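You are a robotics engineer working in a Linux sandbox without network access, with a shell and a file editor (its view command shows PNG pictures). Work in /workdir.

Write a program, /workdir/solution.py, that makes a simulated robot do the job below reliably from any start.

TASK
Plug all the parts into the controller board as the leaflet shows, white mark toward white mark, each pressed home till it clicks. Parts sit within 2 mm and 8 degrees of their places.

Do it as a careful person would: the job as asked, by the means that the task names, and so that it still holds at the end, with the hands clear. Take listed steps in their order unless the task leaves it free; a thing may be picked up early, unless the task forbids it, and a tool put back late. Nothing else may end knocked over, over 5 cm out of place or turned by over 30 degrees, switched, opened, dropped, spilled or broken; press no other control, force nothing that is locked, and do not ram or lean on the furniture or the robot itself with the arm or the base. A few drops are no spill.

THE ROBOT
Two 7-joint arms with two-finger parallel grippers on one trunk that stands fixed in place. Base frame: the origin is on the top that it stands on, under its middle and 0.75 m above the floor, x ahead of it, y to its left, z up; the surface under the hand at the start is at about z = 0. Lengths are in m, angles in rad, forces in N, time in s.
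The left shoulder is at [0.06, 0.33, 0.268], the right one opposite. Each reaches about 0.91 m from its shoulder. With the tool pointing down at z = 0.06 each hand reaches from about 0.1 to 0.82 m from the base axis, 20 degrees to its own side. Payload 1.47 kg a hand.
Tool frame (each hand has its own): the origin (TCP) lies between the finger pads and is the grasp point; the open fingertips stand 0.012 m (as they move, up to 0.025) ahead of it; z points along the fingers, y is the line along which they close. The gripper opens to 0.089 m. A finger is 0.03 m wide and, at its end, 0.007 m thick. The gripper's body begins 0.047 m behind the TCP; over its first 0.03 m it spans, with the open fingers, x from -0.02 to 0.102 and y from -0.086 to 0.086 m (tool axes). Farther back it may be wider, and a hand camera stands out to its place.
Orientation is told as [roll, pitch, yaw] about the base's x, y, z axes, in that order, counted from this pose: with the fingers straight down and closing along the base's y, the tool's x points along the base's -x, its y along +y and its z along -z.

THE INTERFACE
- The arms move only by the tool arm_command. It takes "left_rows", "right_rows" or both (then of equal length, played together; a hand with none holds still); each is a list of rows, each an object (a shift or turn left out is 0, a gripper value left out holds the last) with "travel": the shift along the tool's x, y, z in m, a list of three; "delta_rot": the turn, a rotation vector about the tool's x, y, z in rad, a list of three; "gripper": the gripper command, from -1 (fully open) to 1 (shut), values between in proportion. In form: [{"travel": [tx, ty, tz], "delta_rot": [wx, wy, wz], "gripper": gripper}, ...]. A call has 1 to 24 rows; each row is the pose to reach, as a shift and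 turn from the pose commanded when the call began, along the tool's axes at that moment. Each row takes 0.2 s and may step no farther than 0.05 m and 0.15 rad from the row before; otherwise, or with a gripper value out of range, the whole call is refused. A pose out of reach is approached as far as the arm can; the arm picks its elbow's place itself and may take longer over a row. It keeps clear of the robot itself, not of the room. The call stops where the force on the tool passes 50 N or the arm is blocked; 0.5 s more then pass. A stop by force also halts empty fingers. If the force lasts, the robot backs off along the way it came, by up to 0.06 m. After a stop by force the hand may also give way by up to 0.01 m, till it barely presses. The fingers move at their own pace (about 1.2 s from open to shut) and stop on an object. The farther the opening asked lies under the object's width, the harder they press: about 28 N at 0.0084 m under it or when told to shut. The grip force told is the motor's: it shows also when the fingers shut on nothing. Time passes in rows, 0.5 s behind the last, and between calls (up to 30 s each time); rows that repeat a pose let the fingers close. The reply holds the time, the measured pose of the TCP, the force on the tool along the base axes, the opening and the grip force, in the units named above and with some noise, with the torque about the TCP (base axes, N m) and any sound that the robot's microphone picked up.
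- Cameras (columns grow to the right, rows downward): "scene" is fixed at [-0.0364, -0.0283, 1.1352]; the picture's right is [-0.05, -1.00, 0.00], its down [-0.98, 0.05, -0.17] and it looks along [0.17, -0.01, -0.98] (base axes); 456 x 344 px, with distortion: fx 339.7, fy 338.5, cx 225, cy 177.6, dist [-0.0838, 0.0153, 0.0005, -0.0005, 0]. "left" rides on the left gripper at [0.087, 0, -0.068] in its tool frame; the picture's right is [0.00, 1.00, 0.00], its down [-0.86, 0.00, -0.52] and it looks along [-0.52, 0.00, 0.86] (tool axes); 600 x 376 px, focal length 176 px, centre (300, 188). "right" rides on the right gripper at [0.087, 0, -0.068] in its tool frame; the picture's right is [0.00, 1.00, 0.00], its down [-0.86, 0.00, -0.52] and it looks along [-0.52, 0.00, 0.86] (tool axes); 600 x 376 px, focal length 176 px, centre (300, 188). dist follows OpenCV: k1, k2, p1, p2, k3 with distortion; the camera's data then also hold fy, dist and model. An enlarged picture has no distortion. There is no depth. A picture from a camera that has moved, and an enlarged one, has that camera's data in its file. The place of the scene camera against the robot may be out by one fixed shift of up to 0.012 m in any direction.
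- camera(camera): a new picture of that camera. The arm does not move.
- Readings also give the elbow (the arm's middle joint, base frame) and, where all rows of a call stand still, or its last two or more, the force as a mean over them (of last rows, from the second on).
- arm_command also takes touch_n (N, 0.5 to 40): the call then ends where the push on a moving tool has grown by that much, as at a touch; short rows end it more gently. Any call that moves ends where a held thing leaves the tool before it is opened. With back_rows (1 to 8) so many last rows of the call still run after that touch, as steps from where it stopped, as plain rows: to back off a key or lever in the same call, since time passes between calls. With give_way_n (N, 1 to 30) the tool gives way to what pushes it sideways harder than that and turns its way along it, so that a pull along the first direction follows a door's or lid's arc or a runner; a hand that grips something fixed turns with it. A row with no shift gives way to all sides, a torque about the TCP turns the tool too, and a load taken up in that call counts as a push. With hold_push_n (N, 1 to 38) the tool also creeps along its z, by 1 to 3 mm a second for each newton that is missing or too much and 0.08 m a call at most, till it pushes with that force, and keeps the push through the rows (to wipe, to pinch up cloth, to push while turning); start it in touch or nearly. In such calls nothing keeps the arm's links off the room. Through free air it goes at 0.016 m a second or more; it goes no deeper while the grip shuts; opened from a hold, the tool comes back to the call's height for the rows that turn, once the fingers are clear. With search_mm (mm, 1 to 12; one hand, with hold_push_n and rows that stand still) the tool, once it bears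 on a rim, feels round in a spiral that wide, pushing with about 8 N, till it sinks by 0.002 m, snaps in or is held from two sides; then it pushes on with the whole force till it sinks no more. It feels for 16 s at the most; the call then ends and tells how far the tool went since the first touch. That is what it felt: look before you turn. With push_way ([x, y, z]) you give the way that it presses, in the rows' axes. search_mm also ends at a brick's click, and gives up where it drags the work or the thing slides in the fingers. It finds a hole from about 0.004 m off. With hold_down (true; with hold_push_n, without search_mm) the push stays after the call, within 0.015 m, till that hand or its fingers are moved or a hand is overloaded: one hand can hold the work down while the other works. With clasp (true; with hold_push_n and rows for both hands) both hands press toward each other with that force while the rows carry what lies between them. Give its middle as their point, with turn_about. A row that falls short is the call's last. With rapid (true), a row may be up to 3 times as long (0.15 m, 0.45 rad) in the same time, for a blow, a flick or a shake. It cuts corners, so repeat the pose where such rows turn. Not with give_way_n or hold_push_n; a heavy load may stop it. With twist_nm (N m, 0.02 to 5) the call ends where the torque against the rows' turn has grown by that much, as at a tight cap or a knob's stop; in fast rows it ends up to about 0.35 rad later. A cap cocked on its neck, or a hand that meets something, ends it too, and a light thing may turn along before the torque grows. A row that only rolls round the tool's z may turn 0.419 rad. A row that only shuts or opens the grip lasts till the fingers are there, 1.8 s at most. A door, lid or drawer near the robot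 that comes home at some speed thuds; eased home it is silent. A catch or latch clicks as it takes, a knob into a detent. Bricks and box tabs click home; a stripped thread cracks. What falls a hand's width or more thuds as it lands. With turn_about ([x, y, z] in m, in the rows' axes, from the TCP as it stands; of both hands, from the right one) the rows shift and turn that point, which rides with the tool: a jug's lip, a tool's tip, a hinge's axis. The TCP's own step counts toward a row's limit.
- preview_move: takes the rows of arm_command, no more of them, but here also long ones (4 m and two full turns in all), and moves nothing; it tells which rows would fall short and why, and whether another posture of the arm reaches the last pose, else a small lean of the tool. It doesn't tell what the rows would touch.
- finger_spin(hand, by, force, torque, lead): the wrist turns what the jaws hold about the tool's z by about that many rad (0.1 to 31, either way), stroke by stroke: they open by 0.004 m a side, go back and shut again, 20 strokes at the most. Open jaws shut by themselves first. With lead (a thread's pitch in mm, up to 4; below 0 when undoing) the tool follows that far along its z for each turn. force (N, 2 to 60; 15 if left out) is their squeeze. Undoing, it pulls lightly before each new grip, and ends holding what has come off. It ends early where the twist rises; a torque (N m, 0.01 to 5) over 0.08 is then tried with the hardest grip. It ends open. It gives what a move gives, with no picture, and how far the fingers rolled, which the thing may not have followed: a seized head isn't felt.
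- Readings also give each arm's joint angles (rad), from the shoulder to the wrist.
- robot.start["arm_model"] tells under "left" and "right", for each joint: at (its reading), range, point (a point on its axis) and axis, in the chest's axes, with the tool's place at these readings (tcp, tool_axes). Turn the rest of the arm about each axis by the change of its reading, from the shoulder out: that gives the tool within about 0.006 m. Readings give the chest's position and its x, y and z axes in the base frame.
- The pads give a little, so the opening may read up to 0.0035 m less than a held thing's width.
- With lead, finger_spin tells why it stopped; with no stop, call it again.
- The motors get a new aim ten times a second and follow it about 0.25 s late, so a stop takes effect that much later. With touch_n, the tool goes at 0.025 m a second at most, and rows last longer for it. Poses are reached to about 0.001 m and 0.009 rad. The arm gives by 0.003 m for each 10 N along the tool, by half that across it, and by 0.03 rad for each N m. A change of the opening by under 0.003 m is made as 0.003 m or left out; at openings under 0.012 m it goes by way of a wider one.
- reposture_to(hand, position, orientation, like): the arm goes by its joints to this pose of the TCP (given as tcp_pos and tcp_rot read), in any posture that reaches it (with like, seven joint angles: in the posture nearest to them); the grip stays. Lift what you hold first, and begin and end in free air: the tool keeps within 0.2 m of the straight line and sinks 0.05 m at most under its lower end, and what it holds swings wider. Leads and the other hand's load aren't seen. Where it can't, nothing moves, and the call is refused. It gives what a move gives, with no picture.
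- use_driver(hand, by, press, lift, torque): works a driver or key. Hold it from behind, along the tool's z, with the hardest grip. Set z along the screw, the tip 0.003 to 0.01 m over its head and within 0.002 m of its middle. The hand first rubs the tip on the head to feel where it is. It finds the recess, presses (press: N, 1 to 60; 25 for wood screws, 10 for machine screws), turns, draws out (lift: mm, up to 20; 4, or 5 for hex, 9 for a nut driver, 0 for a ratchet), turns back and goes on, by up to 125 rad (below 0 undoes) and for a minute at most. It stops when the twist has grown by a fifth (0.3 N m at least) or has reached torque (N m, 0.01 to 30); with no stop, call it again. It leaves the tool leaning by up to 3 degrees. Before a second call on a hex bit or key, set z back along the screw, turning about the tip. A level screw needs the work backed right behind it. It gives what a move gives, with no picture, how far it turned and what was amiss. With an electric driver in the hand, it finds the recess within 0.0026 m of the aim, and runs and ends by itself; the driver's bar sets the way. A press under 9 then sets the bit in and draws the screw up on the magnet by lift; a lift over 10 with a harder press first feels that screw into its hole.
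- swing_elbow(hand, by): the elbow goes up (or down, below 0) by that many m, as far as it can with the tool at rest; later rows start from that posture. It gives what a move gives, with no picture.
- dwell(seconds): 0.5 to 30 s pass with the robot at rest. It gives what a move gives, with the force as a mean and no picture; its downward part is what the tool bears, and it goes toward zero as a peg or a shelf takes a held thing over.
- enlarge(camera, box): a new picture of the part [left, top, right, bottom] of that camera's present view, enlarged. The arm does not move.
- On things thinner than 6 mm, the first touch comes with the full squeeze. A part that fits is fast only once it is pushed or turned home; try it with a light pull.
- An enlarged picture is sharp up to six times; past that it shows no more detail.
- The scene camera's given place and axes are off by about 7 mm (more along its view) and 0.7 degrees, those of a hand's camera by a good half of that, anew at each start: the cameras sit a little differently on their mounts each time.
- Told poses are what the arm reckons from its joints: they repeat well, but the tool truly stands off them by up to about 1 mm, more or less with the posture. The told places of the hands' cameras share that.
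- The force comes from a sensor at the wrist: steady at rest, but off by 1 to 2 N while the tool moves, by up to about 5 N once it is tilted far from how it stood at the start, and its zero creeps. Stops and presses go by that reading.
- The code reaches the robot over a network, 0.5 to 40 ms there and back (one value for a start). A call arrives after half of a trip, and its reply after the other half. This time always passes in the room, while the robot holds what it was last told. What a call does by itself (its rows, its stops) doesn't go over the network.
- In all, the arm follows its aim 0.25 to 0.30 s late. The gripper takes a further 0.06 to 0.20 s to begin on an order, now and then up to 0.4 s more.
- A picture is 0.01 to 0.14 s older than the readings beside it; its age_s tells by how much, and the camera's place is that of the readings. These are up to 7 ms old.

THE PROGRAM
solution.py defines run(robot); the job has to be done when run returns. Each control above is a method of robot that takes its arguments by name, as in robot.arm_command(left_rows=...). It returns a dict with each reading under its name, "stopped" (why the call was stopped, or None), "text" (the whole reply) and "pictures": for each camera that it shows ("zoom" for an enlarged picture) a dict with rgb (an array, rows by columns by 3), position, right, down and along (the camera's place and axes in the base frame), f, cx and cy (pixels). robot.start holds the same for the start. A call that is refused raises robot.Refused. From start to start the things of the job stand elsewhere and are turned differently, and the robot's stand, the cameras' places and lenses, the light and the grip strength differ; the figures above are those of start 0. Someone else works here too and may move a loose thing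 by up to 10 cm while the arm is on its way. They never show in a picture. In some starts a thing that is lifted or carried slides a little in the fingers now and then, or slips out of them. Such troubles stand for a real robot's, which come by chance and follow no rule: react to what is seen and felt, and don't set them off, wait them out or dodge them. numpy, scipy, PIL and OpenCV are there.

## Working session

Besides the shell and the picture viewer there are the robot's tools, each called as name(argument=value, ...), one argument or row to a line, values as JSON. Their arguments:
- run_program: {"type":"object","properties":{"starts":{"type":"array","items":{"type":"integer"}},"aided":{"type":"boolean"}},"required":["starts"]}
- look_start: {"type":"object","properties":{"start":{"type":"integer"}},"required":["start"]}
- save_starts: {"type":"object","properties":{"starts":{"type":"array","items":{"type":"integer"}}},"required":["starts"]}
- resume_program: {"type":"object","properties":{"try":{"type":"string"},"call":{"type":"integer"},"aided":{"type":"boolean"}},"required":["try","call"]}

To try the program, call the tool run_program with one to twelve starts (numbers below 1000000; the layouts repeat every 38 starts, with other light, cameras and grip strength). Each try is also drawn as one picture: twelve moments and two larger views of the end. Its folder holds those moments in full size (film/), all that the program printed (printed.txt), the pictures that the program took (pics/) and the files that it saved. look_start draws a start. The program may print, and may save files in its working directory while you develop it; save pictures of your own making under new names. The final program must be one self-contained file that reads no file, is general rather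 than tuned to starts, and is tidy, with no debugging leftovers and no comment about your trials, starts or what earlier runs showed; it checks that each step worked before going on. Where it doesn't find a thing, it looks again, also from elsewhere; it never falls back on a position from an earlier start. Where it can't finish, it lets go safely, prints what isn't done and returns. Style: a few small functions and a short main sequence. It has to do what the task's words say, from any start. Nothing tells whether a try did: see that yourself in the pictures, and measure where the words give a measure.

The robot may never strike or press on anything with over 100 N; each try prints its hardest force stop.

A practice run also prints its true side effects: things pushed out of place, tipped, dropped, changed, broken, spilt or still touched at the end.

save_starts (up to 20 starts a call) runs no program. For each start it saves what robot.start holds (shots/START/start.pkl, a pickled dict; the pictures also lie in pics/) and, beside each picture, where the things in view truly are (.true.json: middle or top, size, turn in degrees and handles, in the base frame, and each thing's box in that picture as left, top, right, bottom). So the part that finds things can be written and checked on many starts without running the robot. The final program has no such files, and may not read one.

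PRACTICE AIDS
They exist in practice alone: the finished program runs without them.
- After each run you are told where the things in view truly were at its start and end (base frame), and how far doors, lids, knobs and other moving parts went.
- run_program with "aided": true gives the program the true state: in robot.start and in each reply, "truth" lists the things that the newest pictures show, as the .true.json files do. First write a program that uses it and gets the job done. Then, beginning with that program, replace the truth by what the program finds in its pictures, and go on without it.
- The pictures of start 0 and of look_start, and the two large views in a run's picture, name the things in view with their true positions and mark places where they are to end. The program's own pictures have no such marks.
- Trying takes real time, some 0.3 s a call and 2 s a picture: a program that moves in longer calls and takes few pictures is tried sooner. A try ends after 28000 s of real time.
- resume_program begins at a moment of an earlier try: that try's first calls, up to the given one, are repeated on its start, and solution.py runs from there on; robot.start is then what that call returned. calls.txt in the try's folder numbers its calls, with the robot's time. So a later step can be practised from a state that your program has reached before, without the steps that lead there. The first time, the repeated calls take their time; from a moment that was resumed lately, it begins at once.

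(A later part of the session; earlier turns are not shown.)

View /tmp/a.png

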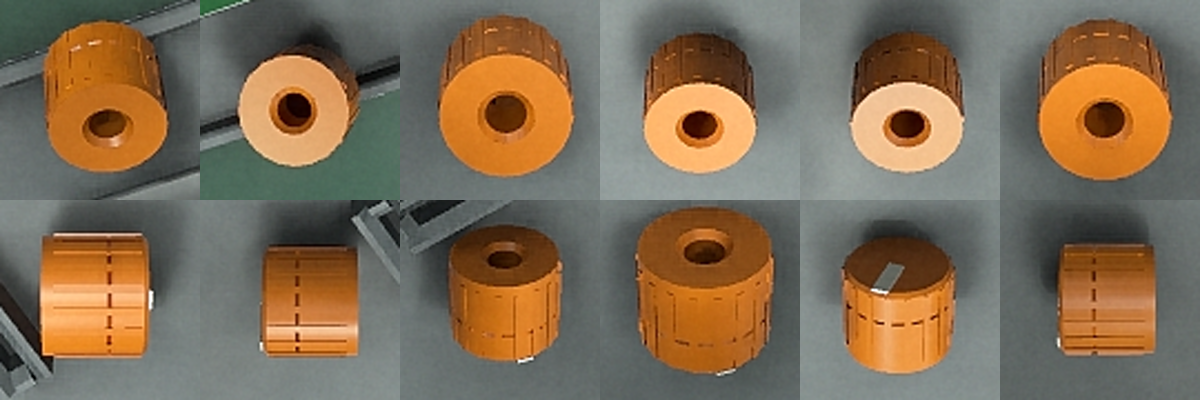

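```bash
cd /workdir && ls && wc -l src/*.py && cat mk.sh && cat src/a_head.py src/b_kin.py
```

```text
dev
lg.sh
mk.sh
pics
runs
shots
solution.py
src
st.py
start0
tl.py
   73 src/a_head.py
   48 src/b_kin.py
  144 src/c_parts.py
  125 src/d_view.py
  447 src/e_find.py
  254 src/f_plan.py
  238 src/g_arm.py
  246 src/h_job.py
 1575 total
#!/bin/bash
# mk.sh [extra dev files]: builds solution.py
cd /workdir; cat src/[a-h]_*.py "$@" > solution.py; python -c "import ast;ast.parse(open('solution.py').read())"; wc -l solution.py
"""Plug the loose parts into the controller board, in the leaflet's order, mark toward mark.

The hand cameras are calibrated on the board's white marks and map the table. Each part is found by
matching its shape to the pictures, stood up if it lies, and pressed into its socket till it clicks.
Poses are 4 x 4 matrices in the base frame; lengths are in metres unless a table says mm.
"""
import re
from collections import Counter, namedtuple
from contextlib import suppress
from functools import cached_property
from itertools import cycle, pairwise, product

import cv2
import numpy as np
from scipy.optimize import least_squares, linear_sum_assignment, minimize
from scipy.sparse.csgraph import dijkstra
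from scipy.spatial.transform import Rotation

MM = 0.001
UP = np.array([0, 0, 1.0])


# ---------------------------------------------------------------- geometry

def turn(axis, angle):
    """Rotation matrices about one coordinate axis."""
    angle = np.asarray(angle, float)
    matrix = np.zeros(angle.shape + (3, 3))
    i, j = (axis + 1) % 3, (axis + 2) % 3
    matrix[..., axis, axis] = 1
    matrix[..., i, i] = matrix[..., j, j] = np.cos(angle)
    matrix[..., j, i] = np.sin(angle)
    matrix[..., i, j] = -np.sin(angle)
    return matrix


def pose(position=(0, 0, 0), rotation=np.eye(3)):
    matrix = np.eye(4)
    matrix[:3, :3], matrix[:3, 3] = rotation, position
    return matrix


def apply(frame, points):
    return np.asarray(points) @ frame[:3, :3].T + frame[:3, 3]


def raised(frame, height):
    return pose((0, 0, height)) @ frame


def rotvec(rotation):
    return Rotation.from_matrix(rotation).as_rotvec()


def close(first, second, distance, angle):
    """Whether two poses differ by less than a distance and an angle."""
    return (np.linalg.norm(first[:3, 3] - second[:3, 3]) < distance
            and (first[:3, :3] * second[:3, :3]).sum() > 1 + 2 * np.cos(angle))


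def wrap(angle):
    return (angle + np.pi) % (2 * np.pi) - np.pi


def grid(*axes):
    return np.stack(np.meshgrid(*axes, indexing='ij'), -1)


def sheet(corner, shape, grain):
    """A level grid of points, rows along x and columns along y."""
    return corner + grain * grid(np.arange(shape[0]), np.arange(shape[1]), [0])[:, :, 0]


# ---------------------------------------------------------------- the arms' build

SIDES = {'left': 1, 'right': -1}
SHOULDER = {side: np.array([0.06, 0.33 * sign, 0.268]) for side, sign in SIDES.items()}
JOINT_SIGN = {'left': np.array([-1, 1, -1, 1, -1, 1, -1]), 'right': np.ones(7)}
UPPER_ARM, FOREARM, HAND = np.array([[0.0525, 0, 0.293], [-0.0775, 0, 0.3425], [-0.076, 0, 0.2468]])
JOINT_LOW = np.array([-3.054, -2.024, -3.054, -0.05, -3.054, -1.658, -3.054])
JOINT_HIGH = np.array([3.054, 2.059, 3.054, 3.159, 3.054, 3.106, 3.054])
DOWN = np.diag([-1.0, 1.0, -1.0])
CAMERA = np.array([0.087, 0, -0.068])


def forward(side, joints):
    """Elbow, wrist, TCP and tool axes at these joint angles."""
    q = np.moveaxis(joints * JOINT_SIGN[side], -1, 0)
    upper = turn(2, q[0]) @ turn(1, q[1]) @ turn(2, q[2])
    fore = upper @ turn(1, q[3])
    hand = fore @ turn(2, q[4]) @ turn(1, q[5])
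    elbow = SHOULDER[side] + upper @ UPPER_ARM
    wrist = elbow + fore @ FOREARM
    return elbow, wrist, wrist + hand @ HAND, hand @ turn(2, q[6] + np.pi)


def inverse(side, tool):
    """The postures that reach a tool pose without folding the arm onto itself, sampled over the last joint."""
    q7, branch = grid(np.linspace(-3, 3, 121), [1, -1]).reshape(-1, 2).T
    hand = tool[:3, :3] @ turn(2, np.pi - q7)
    reach = tool[:3, 3] - hand @ HAND - SHOULDER[side]
    a, b = np.linalg.norm(UPPER_ARM), np.linalg.norm(FOREARM)
    with np.errstate(invalid='ignore'):
        q4 = np.arccos(UPPER_ARM @ FOREARM / a / b) + np.arccos(((reach ** 2).sum(1) - a * a - b * b) / (2 * a * b))
        x, y, z = np.einsum('nji,nj->in', hand, reach)
        q6 = branch * np.arccos((turn(1, -q4) @ UPPER_ARM + FOREARM)[:, 2] / np.hypot(x, z)) - np.arctan2(x, z)
        q5 = np.pi - np.arctan2(y, x * np.cos(q6) + z * np.sin(q6))
        upper = hand @ turn(1, -q6) @ turn(2, -q5) @ turn(1, -q4)
        q = np.stack([np.arctan2(upper[:, 1, 2], upper[:, 0, 2]), np.arccos(upper[:, 2, 2]),
                      np.arctan2(upper[:, 2, 1], -upper[:, 2, 0]), q4, q5, q6, q7], 1)
        q = wrap(np.vstack([q, q * [1, -1, 1, 1, 1, 1, 1] + [np.pi, 0, np.pi, 0, 0, 0, 0]])) * JOINT_SIGN[side]
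        folded = q[:, 3] + 0.25 * np.maximum(np.abs(q[:, 5] - 1.1) - 0.7, 0) > 2.95
        return q[((q > JOINT_LOW + 0.06) & (q < JOINT_HIGH - 0.06)).all(1) & ~folded]


def viewpoint(camera, yaw, pitch):
    """The tool pose that puts the hand's camera at a point."""
    rotation = turn(2, yaw) @ turn(1, pitch) @ DOWN
    return pose(camera - rotation @ CAMERA, rotation)
```

```bash
cd /workdir && cat src/c_parts.py src/d_view.py
```

```text
# ---------------------------------------------------------------- the parts' shapes (mm)
# A part's frame has its origin under the middle of its foot, z up, and the white mark toward -x.

HUES = {'blue': 220, 'green': 135, 'red': 1, 'yellow': 52, 'brown': 20, 'orange': 29, 'purple': 264, 'screen': 70}
COLOURS = ['floor', *HUES, 'black', 'metal', 'mark', 'hole']
Face = namedtuple('Face', 'colour corners normal')


def box(colour, depth, width, low, high, x=0, y=0):
    """The faces of a box; one of no depth or height is a patch on another's face."""
    corners = MM * grid([x - depth / 2, x + depth / 2], [y - width / 2, y + width / 2], [low, high])
    sides = [(2, 1)] if low == high else [(0, int(x > 0))] if depth == 0 else product(range(3), (0, 1))
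    return [Face(colour, corners.take(end, axis).reshape(4, 3)[[0, 1, 3, 2]], (2 * end - 1) * np.eye(3)[axis])
            for axis, end in sides]


def drum(colour, diameter, low, high):
    """The mantle, which has no one normal, and the ends of a cylinder; one of no height is a round patch."""
    ring = turn(2, np.arange(24) * np.pi / 12)[:, :, 0] * diameter / 2
    foot, top = MM * (ring + (0, 0, low)), MM * (ring + (0, 0, high))
    faces = [Face(colour, np.vstack([foot, top]), np.zeros(3)), Face(colour, foot, -UP), Face(colour, top, UP)]
    return faces[2:] if low == high else faces


def shell(low, high, step):
    """Points all over the faces of a box."""
    points = grid(*(np.linspace(a, b, int((b - a) / step) + 2) for a, b in zip(low, high)))
    return points[(np.isclose(points, low) | np.isclose(points, high)).any(3)]


def skin(solid, round):
    """Points all over a solid."""
    corners = np.vstack([face.corners for face in solid])
    if round:
        return np.linspace(corners[:24], corners[24:48], 24).reshape(-1, 3)
    return shell(corners.min(0), corners.max(0), 1.5 * MM)


class Kind:
    """A kind of part: its telling colour, its solids as lists of faces and how many turns of it look alike.

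    Its socket's rim and, once it is seated, its foot lie so many mm over the board; the socket is wider by a wall.
    """

    def __init__(self, name, colour, solids, turns=1, round=False, rim=8, foot=4, wall=2.5):
        self.name, self.colour, self.turns, self.round = name, colour, turns, round
        self.rim, self.foot, self.wall = rim * MM, foot * MM, wall * MM
        self.faces = [face for solid in solids for face in solid]
        self.corners = np.vstack([face.corners for face in self.faces])
        self.ends = np.cumsum([0] + [len(face.corners) for face in self.faces])
        self.normals = np.array([face.normal for face in self.faces])
        self.levels = np.array([solid[0].corners[:, 2].mean() for solid in solids for _ in solid])
        self.colours = np.array([0] + [COLOURS.index(face.colour) for face in self.faces])
        self.tints = {face.colour for face in self.faces}
        self.size = np.ptp(self.corners, axis=0)
        self.middle, self.area = self.size * UP / 2, (self.size / MM).prod() ** (2 / 3)
        self.spot = np.vstack([face.corners for face in self.faces if face.colour == colour]).mean(0)
        self.skin = np.vstack([skin(solid, round) for solid in solids])
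        sides = np.arange(0, 360, 5 if round else 90)
        self.stable = [np.eye(3), turn(1, np.pi), *map(self.lying, turn(2, np.radians(sides)))]
        self.rests = self.stable[:3 if round else 2 + 4 // turns]

    def lying(self, roll):
        """How the part lies on one of its sides."""
        leans = turn(1, np.radians(np.arange(-115, -65, 0.5))) @ roll
        return leans[np.argmax(((self.corners - self.middle) @ leans[:, 2].T).min(0))]

    def resting(self, rotation, x, y, floor):
        """The pose in which the part, turned so, has its middle over a point and rests on a level."""
        shift = -rotation @ self.middle
        return pose((x + shift[0], y + shift[1], floor - (self.corners @ rotation[2]).min()), rotation)

    def settled(self, placed):
        """The pose into which the part falls when it is let go of so."""
        top = max((placed[:3, :3] @ rest[2] for rest in self.stable), key=lambda top: top[2])
        rotation = Rotation.from_rotvec(np.cross(top, UP)).as_matrix() @ placed[:3, :3]
        return self.resting(rotation, *apply(placed, self.middle)[:2], apply(placed, self.corners)[:, 2].min())

    def alike(self, first, second):
        """Whether two poses are turned so much the same that they call for the same handling."""
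        across, upright = first[:3, 0] @ second[:3, 0], first[2, 2] > 0.7
        if first[:3, 2] @ second[:3, 2] < 0.9:
            return False
        if upright and self.turns == 1:
            return across > 0.9
        return self.round or abs(across) > 0.9


def plug(ways):
    width = 0.8 + 7.6 * ways
    body = box('green', 15, width, 8, 23.7) + box('mark', 4, 11, 23.7, 23.7, -5.3)
    for y in 7.5 * (np.arange(ways) - (ways - 1) / 2):
        body += box('hole', 0, 4.4, 11.8, 16.6, 7.5, y) + box('metal', 4, 4, 23.7, 23.7, 1.5, y)
    return Kind(f'{ways}-way plug', 'green', [box('green', 12, width - 1.3, 0, 8), body])


def fuse(colour):
    blades = [box('metal', 2, 8, 0, 9, y=y) for y in (-8.5, 8.5)]
    solids = [*blades, box(colour, 8, 27.5, 9, 28), box(colour, 10, 29.5, 28, 31)]
    return Kind(f'{colour} fuse', colour, solids, turns=2, rim=11)


PLUGS, FUSES = [plug(ways) for ways in (2, 3, 4)], [fuse('yellow'), fuse('red')]
RELAY = Kind('relay', 'blue', [
    box('black', 27, 21, 0, 7),
    box('blue', 28, 22, 7, 33.5) + box('mark', 4.4, 13, 33.5, 33.5, -10.7) + box('mark', 3, 14.5, 33.5, 33.5, 4.4)])
CAPACITOR = Kind('capacitor', 'brown', [
    drum('brown', 21.8, 0, 35) + drum('metal', 17, 35.5, 35.5) + box('mark', 5, 6.5, 35.9, 35.9, -8.3)
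    + box('mark', 0, 6, 2, 34, -10.9)], round=True)
DRIVER = Kind('motor driver', 'red', [
    box('black', 21, 15.5, 0, 8), box('red', 23, 17, 8, 10) + box('mark', 4, 12, 10, 10, -9),
    box('red', 16, 15, 10, 22.6, 1.8)])
BUZZER = Kind('buzzer', 'black', [drum('black', 24.7, 0, 19) + drum('mark', 5, 19, 19)], turns=12, round=True)
PROCESSOR = Kind('processor', 'purple', [
    box('black', 24, 50, 0, 9), box('purple', 27, 53, 9, 11) + box('mark', 4.5, 14.5, 11, 11, -11),
    box('metal', 18, 22, 11, 14, y=7.5), box('metal', 8, 8, 11, 14.5, y=-22.5)])
KNOB = Kind('knob', 'orange', [drum('orange', 20.7, 0, 18) + box('mark', 9, 3, 18.9, 18.9, -5.6)],
            round=True, rim=19, foot=9, wall=-2)
DISPLAY = Kind('display', 'screen', [
    box('black', 27, 54, 0, 8),
    box('blue', 31, 57.5, 8, 17.7) + box('screen', 19, 50, 17.7, 17.7, 3) + box('mark', 4, 14, 17.7, 17.7, -12)])


class Socket(namedtuple('Socket', 'kind x y')):
    """The kind of part that a socket takes and its place in the board's frame (mm)."""

    def seat(self, board):
        return board @ pose((self.x * MM, self.y * MM, self.kind.foot))

    def corners(self, board):
        outline = self.kind.corners * (*(1 + 2 * self.kind.wall / self.kind.size[:2]), 0) + (self.x * MM, self.y * MM, 0)
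        return apply(board, np.vstack([outline, outline + self.kind.rim * UP]))

    def tints(self):
        return {self.kind.colour} if self.kind in PLUGS + FUSES else set()


# In the leaflet's order.
SOCKETS = [Socket(kind, x, y) for kind, x, row in (
    (PLUGS[0], 82, [110]), (PLUGS[1], 82, [60]), (PLUGS[2], 82, [5]), (FUSES[0], 82, [-58]), (FUSES[1], 82, [-112]),
    (RELAY, 25.7, [110, 60, 10]), (CAPACITOR, 27.6, [-55, -110]), (DRIVER, -27.1, [110, 60]), (BUZZER, -27.1, [-110]),
    (PROCESSOR, -27.1, [-22]), (KNOB, -75.8, [-25, -95]), (DISPLAY, -77.8, [80])) for y in row]


# ---------------------------------------------------------------- pictures and the board

class View:
    """A hand camera's picture; the camera's told place is corrected by the arm's calibration."""

    def __init__(self, arm, picture, rgb):
        self.arm, self.rgb, self.focal, self.opening = arm, rgb, picture['f'], arm.width
        self.centre = np.array([picture['cx'], picture['cy']]) - 0.5
        axes = Rotation.from_matrix(np.array([picture[name] for name in ('right', 'down', 'along')]).T)
        self.told = pose(picture['position'], axes.as_matrix())

    def camera(self):
        return self.told @ self.arm.mount

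    def project(self, points):
        seen = apply(np.linalg.inv(self.camera()), points)
        return seen[..., :2] / np.maximum(seen[..., 2:], 0.01) * self.focal + self.centre

    def hit(self, pixels, height):
        """Where the rays of these pixels meet a level plane."""
        camera = self.camera()
        rays = (pixels - self.centre) / self.focal @ camera[:3, :2].T + camera[:3, 2]
        return camera[:3, 3] + rays * (height - camera[2, 3]) / np.minimum(rays[..., 2:], -0.01)

    def sample(self, points):
        """The colours seen at a sheet of points; black outside the picture and behind the gripper."""
        pixels = self.project(points).astype(np.float32)
        rgb = cv2.remap(cv2.GaussianBlur(self.rgb, (0, 0), 0.7), pixels, None, cv2.INTER_LINEAR)
        aside, down = np.abs(pixels[..., 0] - self.centre[0]) / self.focal, (pixels[..., 1] - self.centre[1]) / self.focal
        rgb[(down > 0.72) | (down > 0.08 + self.opening / 2) & (aside > 3 * self.opening) & (aside < 3 * self.opening + 0.12 + down)] = 0
        return rgb


MARKS = MM * np.array([(x, y, 0) for x, row in (
    (70.1, (110, 60, 5)), (6.2, (110, 60, 10)), (10.4, (-55, -110)), (-43.7, (110, 60)), (-45.3, (-22,)),
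    (-97.4, (80,)), (-90.8, (-25, -95))) for y in row])
SCREWS = list(product((-0.089, 0.089), (-0.134, 0.134)))
BOARD_SIZE, BOARD_TOP = np.array([0.22, 0.31]), 0.017


def find_marks(view, slack):
    """The pixels at the middles of white patches that measure 10 x 4 mm, give or take a share."""
    scale = view.focal / (view.camera()[2, 3] - BOARD_TOP)
    kernel = np.ones((int(0.006 * scale) * 2 + 1,) * 2, np.uint8)
    bright = cv2.morphologyEx(cv2.GaussianBlur(view.rgb, (0, 0), 0.7).min(2), cv2.MORPH_TOPHAT, kernel)
    peak = cv2.dilate(bright, np.ones((int(0.0012 * scale) * 2 + 3,) * 2, np.uint8))
    _, labels, stats, _ = cv2.connectedComponentsWithStats(((bright > peak // 2) & (peak > 35)).astype(np.uint8))
    found = []
    for label, (left, top, width, height, area) in enumerate(stats):
        if area > 16 and max(width, height) < 0.025 * scale:
            pixels = np.argwhere(labels[top:top + height, left:left + width] == label)[:, ::-1] + (left, top)
            points = view.hit(pixels, BOARD_TOP)
            short, long = np.sqrt(12 * np.abs(np.linalg.eigvalsh(np.cov(points[:, :2].T))))
            if abs(short / 0.0046 - 1) < 0.12 + slack and abs(long / 0.0104 - 1) < slack:
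                found.append(view.project(points.mean(0)))
    return np.array(found).reshape(-1, 2)


def match_marks(view, pixels, board):
    """Pair the found pixels with those of the board's marks that their sockets don't hide."""
    gaps = np.linalg.norm(view.hit(pixels, board[2, 3])[:, None] - apply(board, MARKS), axis=2)
    camera = apply(np.linalg.inv(board), view.camera()[:3, 3])
    found, marks = np.nonzero((gaps < 0.004) & (camera[0] < MARKS[:, 0] + 0.15 * camera[2]))
    return view, pixels[found], MARKS[marks]


def find_board(view, pixels):
    """The board's pose that puts the most of its marks on found ones, or None."""
    seen, marks = view.hit(pixels, BOARD_TOP)[:, :2] @ [1, 1j], MARKS[:, :2] @ [1, 1j]
    a, b, c, d = np.indices((len(seen),) * 2 + (len(marks),) * 2).reshape(4, -1)
    spin = (seen[a] - seen[b]) / (marks[c] - marks[d] + 1e-9)
    likely = (c < d) & (np.abs(marks[c] - marks[d]) > 0.07) & (np.abs(np.abs(spin) - 1) < 0.12)
    spin, middle = spin[likely], (seen[a] - spin * marks[c])[likely]
    counts = [np.clip(1 - (np.abs(seen[:, None] - m - s * marks).min(0) / 0.003) ** 2, 0, 1).sum()
              for s, m in zip(spin, middle)]
    if max(counts, default=0) < 5.2:
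        return None
    spin, middle, camera = spin[np.argmax(counts)], middle[np.argmax(counts)], view.camera()[:3, 3]
    return pose(camera + ((middle.real, middle.imag, BOARD_TOP) - camera) / abs(spin), turn(2, np.angle(spin)))


def nudged(frame, change):
    """A pose changed by (x, y, yaw)."""
    return pose(frame[:3, 3] + (*change[:2], 0), turn(2, change[2]) @ frame[:3, :3])


def mark_errors(matches, board):
    return np.concatenate([(view.hit(pixels, board[2, 3]) - apply(board, marks))[:, :2].ravel()
                           for view, pixels, marks in matches]) / (0.2 * MM)


def calibrate(arm, views, board):
    """Fit the camera's mount and the board's pose to the marks in several views; give that pose, or None."""
    def errors(values):
        arm.mount = pose(values[:3], Rotation.from_rotvec(values[3:6]).as_matrix())
        return np.r_[mark_errors(matches, nudged(board, values[6:])), values[:3] / 0.008, values[3:6] / 0.015]

    values = np.zeros(9)
    for slack in (0.2, 0.1):
        sightings = [(view, find_marks(view, slack)) for view in views]
        matches = [match_marks(view, pixels, seen) for view, pixels in sightings
                   if (seen := find_board(view, pixels)) is not None]
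        if len(matches) < 3:
            return None
        values = least_squares(errors, values, loss='soft_l1', x_scale=0.001).x
        errors(values)
    return nudged(board, values[6:])


def sight_board(view, board, point):
    """The board's pose corrected by the marks in a view, most by those near a point; None if they are too few."""
    def errors(values):
        return np.r_[weights * mark_errors([matched], nudged(board, values)), values[2] / 0.01]

    pixels = find_marks(view, 0.15)
    if (seen := find_board(view, pixels)) is not None:
        board = raised(seen, BOARD_TOP - seen[2, 3])
    matched = match_marks(view, pixels, board)
    distances = np.linalg.norm(apply(board, matched[2]) - point, axis=1)
    if len(distances) < 2 and not (distances < 0.03).any():
        return None
    weights = np.repeat(1 / np.hypot(1, distances / 0.05), 2)
    return nudged(board, least_squares(errors, np.zeros(3), loss='soft_l1', x_scale=0.001).x)
```

```bash
cd /workdir && cat src/e_find.py
```

```text
# ---------------------------------------------------------------- telling colours

def ramp(value, zero, one):
    return np.clip((value - zero) / (one - zero), 0, 1)


def disc(radius):
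    return cv2.getStructuringElement(cv2.MORPH_ELLIPSE, (2 * radius + 1,) * 2)


def white_balance(view, board):
    """The camera's colour cast, taken from the grey tray on both sides of the board."""
    spots = grid(np.r_[-0.1:0.1:0.004], np.r_[-0.35:-0.17:0.004, 0.17:0.35:0.004], [-0.012])[:, :, 0]
    rgb = view.sample(apply(board, spots))
    grey = np.median(rgb[rgb.any(2)], axis=0)
    return grey / grey.mean()


def surround(values, grain):
    """The median of values from 0 to 1.7 over a hand's width round each point of a flat picture."""
    coarse = cv2.resize(np.uint8(150 * values), None, fx=grain / 0.005, fy=grain / 0.005, interpolation=cv2.INTER_AREA)
    return cv2.resize(cv2.medianBlur(coarse, 25), values.shape[::-1]) / np.float32(150)


def chroma(rgb):
    """The strength of colours, which glare leaves as it is."""
    return np.sqrt(np.ptp(rgb ** 2.2, axis=-1))


def board_green(view, board):
    """The strength of the board's own green in a view."""
    rgb = view.sample(apply(board, sheet(np.r_[BOARD_SIZE, 0] / -2, BOARD_SIZE // 0.005, 0.005))) / view.arm.cast / 255
    greens = chroma(rgb)[(rgb.argmax(2) == 1) & (np.ptp(rgb, axis=2) > 0.1)]
    return np.median(greens) if len(greens) else 0


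def read_colours(rgb, grain, backdrop):
    """How much each point of a flat picture looks like each colour, like the tray and like the table (0 to 1).

    Green counts only where it is stronger than what is round it and than that of a backdrop.
    """
    hue, saturation, value = cv2.split(cv2.cvtColor(rgb, cv2.COLOR_RGB2HSV))
    tinted, shown = ramp(saturation, 0.07, 0.15), value > 0
    as_tray = np.where(shown, value * (1 + 0.38 * tinted), np.median(value[shown]) if shown.any() else 0.5)
    light, strength = np.maximum(surround(as_tray, grain), 0.15), chroma(rgb)
    bright, glaring = value / light, np.clip(0.95 / light, 1.06, 1.25)
    vivid = ramp(saturation, 0.1, 0.2) * ramp(saturation * bright, 0.04, 0.09)
    looks = {name: vivid * ramp(np.abs((hue - own + 180) % 360 - 180), 19, 9) for name, own in HUES.items()}
    looks['green'] *= np.maximum(ramp(saturation * bright, 0.25, 0.36), ramp(saturation, 0.4, 0.52))
    looks['green'] *= ramp(strength / (np.maximum(surround(strength, grain), 1.1 * backdrop) + 0.01), 1.05, 1.3)
    looks['white'] = ramp(saturation, 0.18, 0.08) * ramp(bright, (1 + glaring) / 2, glaring)
    looks['black'] = ramp(bright, 0.85, 0.55) * ramp(saturation * bright, 0.09, 0.04)
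    looks['tray'] = (1 - tinted) * ramp(bright, 0.55, 0.85) * (1 - looks['white'])
    looks['table'] = tinted * ramp(np.abs(hue - 142), 40, 25) * ramp(bright, 0.2, 0.35) * (1 - looks['green'])
    for name, channel, operation in ('mark', rgb.min(2), cv2.MORPH_TOPHAT), ('hole', value, cv2.MORPH_BLACKHAT):
        looks[name] = ramp(cv2.morphologyEx(channel / light, operation, disc(int(0.0045 / grain))), 0.05, 0.25)
    looks['mark'] = np.maximum(looks['mark'], 0.35 * looks['white'])
    return {name: share * shown for name, share in looks.items()} | {'shown': shown}


def colour_scores(looks):
    """What a point adds to a match if the part shows this or that of COLOURS there."""
    white, black, tray, table = (looks[name] for name in ('white', 'black', 'tray', 'table'))
    coloured, plain = np.max([looks[name] for name in HUES], axis=0), 0.3 * white - 0.7 * (tray + table)
    return np.stack([0 * white, *(1.4 * looks[name] - 0.4 * coloured + plain for name in HUES),
                     black - 0.6 * coloured - 0.7 * table - 0.35 * tray,
                     0.7 * white + 0.2 * black - 0.6 * coloured - 0.7 * table - 0.1 * tray,
                     *(coloured + plain + 2.6 * looks[name] - 0.8 for name in ('mark', 'hole'))]).astype(np.float32)


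def edge_scores(rgb, grain):
    """What an outline adds to a match where it passes between two rows, and between two columns."""
    smooth = np.sqrt(cv2.GaussianBlur(rgb, (0, 0), max(0.3 * MM / grain, 0.6)))
    steps = np.array([np.abs(np.roll(smooth, -1, axis) - smooth).max(2) for axis in (0, 1)]) * MM / grain
    shown = cv2.erode(np.uint8(rgb.any(2)), disc(3))
    return (steps / (np.hypot(*steps) + 0.05) - 0.2) * shown * 4 * MM / grain


# ---------------------------------------------------------------- matching shapes to pictures

# The board's pose, and the corners and tints of the things that are known to be there.
Known = namedtuple('Known', 'board things')


class Patch:
    """What one view shows round a point, laid flat at that point's height and freed of its colour cast.

    Within the outlines of known things, only other tints than their own count as seen.
    """

    def __init__(self, view, point, grain, known, size=(0.112, 0.112)):
        self.eye, self.grain, self.corner = view.camera()[:3, 3], grain, point - np.r_[size, 0] / 2
        self.shape = np.rint(np.divide(size, grain)).astype(int)
        self.weight = (grain / MM) ** 2 * (self.eye[2] - point[2]) / np.linalg.norm(self.eye - point)
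        self.rgb = np.float32(view.sample(sheet(self.corner, self.shape, grain)) / view.arm.cast / 255)
        backdrop, self.novel = np.zeros(self.shape, np.float32), np.ones(self.shape, np.float32)
        covered, window = self.cover(rectangle(known.board, BOARD_SIZE))
        backdrop[window] = covered * board_green(view, known.board)
        looks = read_colours(self.rgb, grain, backdrop)
        for corners, tints in known.things:
            covered, window = self.cover(corners)
            own, other = (np.max([looks[name][window] * (name in names) for name in HUES], axis=0)
                          for names in (tints, HUES.keys() - tints))
            self.novel[window] *= np.maximum(1 - covered, other - own)
        self.looks = {name: share * self.novel for name, share in looks.items()}

    @cached_property
    def scores(self):
        return colour_scores(self.looks), edge_scores(self.rgb, self.grain) * self.novel

    def canvas(self, points):
        """A blank canvas round where some points show, its window in the patch, and the points on it in 1/16 cells."""
        rays = points - self.eye
        flat = (self.eye + rays * (self.corner[2] - self.eye[2]) / rays[:, 2:] - self.corner)[:, :2] / self.grain
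        low, high = np.clip([flat.min(0) - 3, flat.max(0) + 4], [[0], [1]], [self.shape - 1, self.shape]).astype(int)
        return np.zeros(high - low, np.uint8), tuple(map(slice, low, high)), np.int32((flat - low)[:, ::-1] * 16)

    def cover(self, points):
        """Which cells of a window lie within the outline of some points or just beside it, and that window."""
        canvas, window, outline = self.canvas(points)
        return cv2.dilate(cv2.fillConvexPoly(canvas, cv2.convexHull(outline), 1, shift=4), disc(int(MM / self.grain))), window

    def draw(self, kind, placed):
        """The number of the face that the part, so placed, shows at each point of a window, and that window."""
        canvas, window, corners = self.canvas(apply(placed, kind.corners))
        eye = (self.eye - placed[:3, 3]) @ placed[:3, :3]
        facing = ((eye - kind.corners[kind.ends[:-1]]) * kind.normals).sum(1) >= 0
        for face in np.argsort(-np.abs(kind.levels - eye[2]), kind='stable'):
            if facing[face]:
                outline = cv2.convexHull(corners[kind.ends[face]:kind.ends[face + 1]])
                cv2.fillConvexPoly(canvas, outline, int(face) + 1, shift=4)
        return canvas, (slice(None), *window)

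    def score(self, kind, placed, edges=True):
        """What speaks for the part being so placed, less what speaks against it, in square mm."""
        canvas, window = self.draw(kind, placed)
        areas, (across, along) = (scores[window] for scores in self.scores)
        total = np.take_along_axis(areas, kind.colours[canvas][None], 0).sum()
        if edges:
            total += across[:-1][canvas[1:] != canvas[:-1]].sum() + along[:, :-1][canvas[:, 1:] != canvas[:, :-1]].sum()
        return self.weight * total - 30 * (placed[2, 2] < -0.7)

    def belief(self, kind, placed):
        """How well the part, so placed, matches and stands out from what is round it; 1 or more if it is plainly there."""
        inside, (canvas, window) = np.zeros(self.shape, np.uint8), self.draw(kind, placed)
        inside[window[1:]] = canvas
        ring = cv2.dilate(inside, disc(int(0.006 / self.grain))) * (cv2.dilate(inside, disc(int(0.002 / self.grain))) == 0) > 0
        clutter = np.max([self.looks[name][ring] for name in HUES if name != 'green'], axis=0).sum()
        telling = max(self.novel[inside > 0].sum() / (np.count_nonzero(inside) + 1), 0.35)
        return self.score(kind, placed) / (kind.area * telling) - 2 * clutter / (self.looks['shown'][ring].sum() + 1)


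def lowest(cost, count, step, enough):
    """The minimum of a function of so many values that lies near zero, sought in steps till the gain is small enough."""
    return minimize(cost, np.zeros(count), method='Nelder-Mead', options={
        'initial_simplex': step * np.eye(count + 1, count, -1), 'xatol': step / 10, 'fatol': enough})


def refine(kind, patches, start, step, uneven=False, edges=True):
    """The best matching pose near a start, and its score; on uneven ground the part may also rise and lean."""
    middle = apply(start, kind.middle)

    def moved(values):
        x, y, yaw, z, *lean = np.r_[values, np.zeros(3)][:6] * MM
        return (pose(middle + (x, y, z), Rotation.from_rotvec(50 * np.r_[lean, yaw]).as_matrix()) @ pose(-middle) @ start)

    def cost(values):
        return 0.6 * (values[3:] ** 2).sum() - np.mean([patch.score(kind, moved(values), edges) for patch in patches])

    found = lowest(cost, 6 if uneven else 3, step, 10)
    return -found.fun, moved(found.x)


def aim_mark(kind, view, placed):
    """An upright round part's pose with the light patches on its top laid on a view's edges; None if its turn is unclear."""
    def cost(values):
        light = np.sqrt(view.sample(apply(nudged(placed, values * (MM, MM, 0.1)), pairs)).min(2), dtype=float)
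        return -np.abs(np.diff(light)).sum()

    pairs = [point + 0.3 * MM * np.cross(end - start, [UP, -UP]) / np.linalg.norm(end - start)
             for colour, corners, normal in kind.faces if colour != kind.colour and normal[2] > 0
             for start, end in pairwise([*corners, corners[0]])
             for point in np.linspace(start, end, int(np.linalg.norm(end - start) / (0.3 * MM)))]
    found = lowest(cost, 3, 0.4, 1)
    if min(cost(found.x + (0, 0, yaw)) for yaw in (-1.4, 1.4)) > found.fun + 35:
        return nudged(placed, found.x * (MM, MM, 0.1))


def match(kind, patches, spot, floor):
    """The ways in which a part may rest with its telling colour over a spot: (score, pose), best first."""
    def spun(rest, over, count):
        rotations = turn(2, np.arange(count) * 2 * np.pi / count) @ rest
        return [kind.resting(rotation, *(over - rotation @ (kind.spot - kind.middle))[:2], floor) for rotation in rotations]

    def best_turns(rest, over):
        scores = [(sum(patch.score(kind, guess, False) for patch in patches), guess) for guess in spun(rest, over, 24)]
        return [guess for _, guess in distinct(kind, scores)]

    rough = []
    for rest in kind.rests:
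        _, centred = refine(kind, patches, best_turns(rest, spot)[0], 4, edges=False)
        rough += [refine(kind, patches, guess, 2, edges=False) for guess in best_turns(rest, apply(centred, kind.spot))[:3]]
    fine = distinct(kind, [refine(kind, patches, placed, 1.5) for _, placed in sorted(rough, key=lambda entry: -entry[0])[:6]])
    return distinct(kind, fine + [refine(kind, patches, guess, 2) for (_, placed), count in zip(fine, (4, 2))
                                  for guess in spun(placed[:3, :3], apply(placed, kind.spot), count)[1:]])


def distinct(kind, matches):
    kept = []
    for score, placed in sorted(matches, key=lambda entry: -entry[0]):
        if not any(kind.alike(placed, other) for _, other in kept):
            kept.append((score, placed))
    return kept


# ---------------------------------------------------------------- the map of the table

CORNER, CELLS = np.array([-0.15, -1.0, 0]), (1000, 2000)
TRAY_SIZE, TRAY_FLOOR, TRAY_RIM = np.array([0.277, 0.84]), 0.005, 0.009
HOLDERS = [(0, -0.2155), (-0.0845, -0.3645)]
ROBOT_FEET = [((0.06, 0.33), 0.075, 0.34), ((0.06, -0.33), 0.075, 0.34), ((-0.03, 0), 0.07, 1.0), ((0.03, 0), 0.055, 0.11)]


def cells(points):
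    """The map's row and column under each point."""
    index = np.clip(np.rint((points[..., :2] - CORNER[:2]) / MM).astype(int), 0, np.subtract(CELLS, 1))
    return index[..., 0], index[..., 1]


def stamp(heights, points, height):
    """Raise the map to a height within the outline of some points."""
    outline = cv2.convexHull(np.c_[cells(points)[::-1]].astype(np.int32))
    left, top, width, depth = cv2.boundingRect(outline)
    window = heights[top:top + depth, left:left + width]
    np.maximum(window, cv2.fillConvexPoly(np.zeros_like(window), outline - (left, top), height), out=window)


def rectangle(frame, size, middle=(0, 0)):
    return apply(frame, np.c_[middle + np.array([(1, 1), (1, -1), (-1, -1), (-1, 1)]) * size / 2, np.zeros(4)])


def find_tray(table, board):
    """The pose at which the tray's outline has the table's colour just outside it and not just inside."""
    def outline(size):
        corners = rectangle(np.eye(4), size)
        return np.linspace(corners, np.roll(corners, 1, axis=0), 60).reshape(-1, 3)

    def contrast(frame):
        return table[cells(apply(frame, outer))].mean() - table[cells(apply(frame, inner))].mean()

    outer, inner, tray = outline(TRAY_SIZE + 0.006), outline(TRAY_SIZE - 0.006), board
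    for step, count in ((0.004, 6), (0.001, 3)):
        steps = step * np.arange(-count, count + 1)
        tray = max((nudged(tray, (x, y, 2 * yaw)) for x, y, yaw in product(steps, repeat=3)), key=contrast)
    return tray


def overview(view, height, known):
    """The colours that a view shows at each second cell of the map."""
    return Patch(view, CORNER + (*np.multiply(CELLS, MM / 2), height), 2 * MM, known, np.multiply(CELLS, MM)).looks


def map_ground(views, board):
    """The heights of the tray and the robot's feet, those of what stands about, and where table or tray lie open."""
    table = [overview(view, 0.004, Known(board, []))['table'] for view in views]
    table = np.float32([cv2.resize(cv2.blur(share, (3, 3)), CELLS[::-1]) for share in table])
    tray = find_tray(table.mean(0), board)
    ground = np.zeros(CELLS, np.float32)
    stamp(ground, rectangle(tray, TRAY_SIZE + 0.002), TRAY_RIM)
    level = cv2.morphologyEx(np.uint8(table.max(0) > 0.6), cv2.MORPH_OPEN, disc(4)) | (ground > 0)
    labels = cv2.connectedComponents(level)[1]
    level = cv2.morphologyEx(np.uint8(labels == labels[cells(tray[:3, 3])]), cv2.MORPH_CLOSE, disc(28))
    ground[cv2.erode(np.uint8(ground > 0), np.ones((15, 15), np.uint8)) > 0] = TRAY_FLOOR
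    for holder in HOLDERS:
        stamp(ground, rectangle(tray, (0.013, 0.037), holder), 0.017)
    for middle, radius, height in ROBOT_FEET:
        stamp(ground, middle + radius * turn(2, np.arange(24) * np.pi / 12)[:, :2, 0], height)
    # What else stands on the table is taken for a steep slope that goes on rising away from the robot.
    standing = cv2.fillConvexPoly(np.zeros_like(level), cv2.convexHull(cv2.findNonZero(level)), 1) > level
    standing = cv2.morphologyEx(np.uint8(standing), cv2.MORPH_OPEN, disc(12))
    depth = cv2.distanceTransform(standing, cv2.DIST_L2, 3)
    far = cells(tray[:3, 3])[0]
    depth[far:] = np.maximum.accumulate(standing[far:]).cumsum(0)
    slopes = np.float32(np.minimum(2 * MM * depth + 0.01 * (depth > 0), 0.28))
    return ground, slopes, (level > 0) & (np.maximum(ground, slopes) < 0.02)


def colour_spots(views, colours, allowed, height, known):
    """The middles of the blobs of some colours, where no view shows bare ground; steep views count most."""
    points = sheet(CORNER + height * UP, np.array(CELLS) // 2, 2 * MM)
    shares, total, bare = dict.fromkeys(colours, 0), 1e-6, 0
    for view in views:
        looks, rays = overview(view, height, known), view.camera()[:3, 3] - points
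        weight = (rays[..., 2] / np.linalg.norm(rays, axis=2)) ** 4
        shares = {colour: share + weight * looks[colour] for colour, share in shares.items()}
        total += weight * np.maximum(looks['shown'], 0.2)
        bare = np.maximum(bare, cv2.erode(looks['table'] + looks['tray'], disc(1)))
    for colour, share in shares.items():
        blobs = cv2.GaussianBlur(share / total * (1 - 0.7 * bare), (0, 0), 3)
        peaks = np.argwhere((blobs == cv2.dilate(blobs, disc(9))) & (blobs > 0.1) & allowed[::2, ::2])
        for peak in sorted(peaks, key=lambda peak: -blobs[tuple(peak)])[:10]:
            near = tuple(np.clip(peak + grid(*[np.arange(-12, 13)] * 2).reshape(-1, 2), 0, np.subtract(blobs.shape, 1)).T)
            yield colour, np.average(points[near], 0, np.maximum(blobs[near] - blobs[tuple(peak)] / 2, 0))


def nearest_patches(views, spot, known):
    """The patches round a spot of the three nearest views that show it."""
    clear = [view for view in views if view.sample(sheet(spot - (0.01, 0.01, 0), (2, 2), 0.02)).any(2).all()]
    clear.sort(key=lambda view: np.linalg.norm(view.camera()[:3, 3] - spot))
    return [Patch(view, spot, 0.7 * MM, known) for view in clear[:3]]


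class Part:
    """A part as last seen: its pose, how much better that matched than others, the views of it and how many were close."""

    def __init__(self, kind, placed, margin=0):
        self.kind, self.pose, self.margin, self.patches, self.looks = kind, placed, margin, [], 0

    def middle(self):
        return apply(self.pose, self.kind.middle)

    def corners(self):
        return apply(self.pose, self.kind.corners)

    def near(self, other):
        return np.linalg.norm((self.middle() - other.middle())[:2]) < 0.024


def share_out(sightings, kinds):
    """One part for each of the listed kinds, so chosen among (score, part) that they match best in all."""
    sites = {}
    for score, part in sorted(sightings, key=lambda entry: -entry[0]):
        site = sites.setdefault(next((first for first in sites if part.near(first)), part), {})
        site.setdefault(part.kind, (score, part))
    table = [[site.get(kind, (0, None)) for kind in kinds] for site in sites.values()]
    scores = np.reshape([[score for score, _ in row] for row in table], (len(table), len(kinds)))
    return [table[i][j][1] for i, j in zip(*linear_sum_assignment(-scores)) if scores[i, j]]


class Bench:
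    """The map of what stands on the table, with the board and the parts as last seen."""

    def __init__(self, ground, slopes, level, board, seated):
        self.ground, self.slopes, self.level, self.seated, self.loose = ground, slopes, level, seated, []
        self.place(board)

    def place(self, board):
        self.board, self.fixed = board, self.ground.copy()
        stamp(self.fixed, rectangle(board, BOARD_SIZE), BOARD_TOP)
        for socket in SOCKETS:
            stamp(self.fixed, socket.corners(board), BOARD_TOP + socket.kind.rim)

    def plugged(self):
        return [Part(socket.kind, socket.seat(self.board)) for socket in self.seated]

    def missing(self):
        needed = Counter(socket.kind for socket in SOCKETS if socket not in self.seated)
        return needed - Counter(part.kind for part in self.loose)

    def known(self, loose=()):
        """The board with its screws and sockets, the parts in them and these loose ones."""
        return Known(self.board, [(rectangle(self.board, 0.024, screw), {'yellow', 'orange'}) for screw in SCREWS]
                     + [(socket.corners(self.board), socket.tints()) for socket in SOCKETS]
                     + [(part.corners(), part.kind.tints) for part in [*self.plugged(), *loose]])

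    def heights(self, without=None):
        heights = np.maximum(self.fixed, self.slopes)
        for part in self.loose + self.plugged():
            if part is not without:
                stamp(heights, part.corners(), part.corners()[:, 2].max())
        return heights

    def ground_under(self, kind, placed, margin):
        """The heights under a part and a margin round it."""
        spots = kind.middle + (kind.size / 2 + margin) * grid(*[np.linspace(-1, 1, 15)] * 3).reshape(-1, 3)
        return self.fixed[cells(apply(placed, spots))]

    def uneven(self, part):
        """Whether a part may be leaning on something."""
        heights = self.ground_under(part.kind, part.pose, MM)
        in_holder = part.kind in FUSES and part.pose[2, 2] > 0.9 and not self.on_board(part.middle())
        return not in_holder and (np.ptp(heights) > MM or heights.max() > BOARD_TOP + MM)

    def on_board(self, point):
        return (self.fixed > self.ground)[cells(point)]

    def identify(self, kind, patches, spot, guesses=()):
        """The part of this kind that the patches show best near a spot, on the ground or on a socket's rim."""
        heights = self.ground_under(kind, pose(spot), 0.008 * (kind in FUSES and not self.on_board(spot)))
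        floors = {min(np.percentile(heights, 30), 0.021)}
        if self.on_board(spot) and heights.max() > BOARD_TOP + MM:
            floors = {BOARD_TOP, min(heights.max(), 0.028)}
        matches = distinct(kind, [entry for floor in floors for entry in match(kind, patches, spot, floor)])
        if self.uneven(Part(kind, matches[0][1])):
            starts = [*guesses, *(placed for _, placed in matches[:4])]
            matches = distinct(kind, matches + [refine(kind, patches, placed, 2, True) for placed in starts])
        return Part(kind, matches[0][1], matches[0][0] - max((score for score, _ in matches[1:]), default=0))

    def sightings(self, views, allowed, height, also):
        """The missing parts that two or more views show and none denies, as (score, part).

        They are sought at about a height, by their telling colours and also by some others that they may have.
        """
        tells, known = {kind: {kind.colour} | kind.tints & also for kind in self.missing()}, self.known(self.loose)
        for colour, spot in colour_spots(views, set().union(*tells.values()), allowed, height, known):
            patches = nearest_patches(views, spot, known)
            for kind in tells if len(patches) > 1 else []:
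                if colour in tells[kind]:
                    part = self.identify(kind, patches, spot)
                    beliefs = [patch.belief(kind, part.pose) for patch in patches]
                    if np.mean(beliefs) > 0.4 and min(beliefs) > -0.2:
                        part.patches = patches if self.on_board(spot) else []
                        yield np.mean(beliefs) * kind.area, part

    def seek(self, views):
        """Add the missing parts that the views show: in the open, else on the board, else at the foot of other things."""
        on_board = self.fixed > self.ground
        ahead = cv2.dilate(np.uint8(self.level), np.ones((161, 1), np.uint8)) > 0
        about = (ahead | (self.slopes > 0)) & (self.slopes < 0.1) & (self.ground < 0.02)
        for allowed, height, also in ((self.level & ~on_board, 0.012, set()), (on_board, 0.033, {'black'}),
                                      (about & ~on_board, 0.012, {'black'})):
            if kinds := list(self.missing().elements()):
                self.loose += share_out(self.sightings(views, allowed, height, also), kinds)
        footprints = np.zeros(CELLS, np.uint8)
        for part in self.loose:
            stamp(footprints, part.corners(), 1)
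        self.slopes = np.minimum(self.slopes, 2 * MM * np.maximum(cv2.distanceTransform(1 - footprints, cv2.DIST_L2, 3) - 10, 0))

    def inspect(self, part, view):
        """Fit a part anew with one more close view; tell whether that view shows it."""
        spot = apply(part.pose, part.kind.spot)
        part.patches = [Patch(view, spot, 0.4 * MM, self.known()), *part.patches[:3]]
        seen = self.identify(part.kind, part.patches, spot, [part.pose])
        part.pose, part.margin = refine(part.kind, part.patches[:1], seen.pose, 1)[1], seen.margin
        if part.kind in (CAPACITOR, KNOB) and part.pose[2, 2] > 0.9:
            aimed = aim_mark(part.kind, view, part.pose)
            part.pose, part.margin = (part.pose, 0) if aimed is None else (aimed, part.margin)
        part.looks += 1
        beliefs = [patch.belief(part.kind, part.pose) for patch in part.patches]
        return np.mean(beliefs) > 0.4 and beliefs[0] > -0.05

    def doubtful(self, part):
        """Whether a part needs another close view, from elsewhere."""
        unsure_of_mark = part.kind.turns == 1 and part.pose[2, 2] > 0.7 and part.margin < 100
        return part.looks < (3 if part.margin < 25 else 2 if unsure_of_mark or self.uneven(part) else 1)
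```

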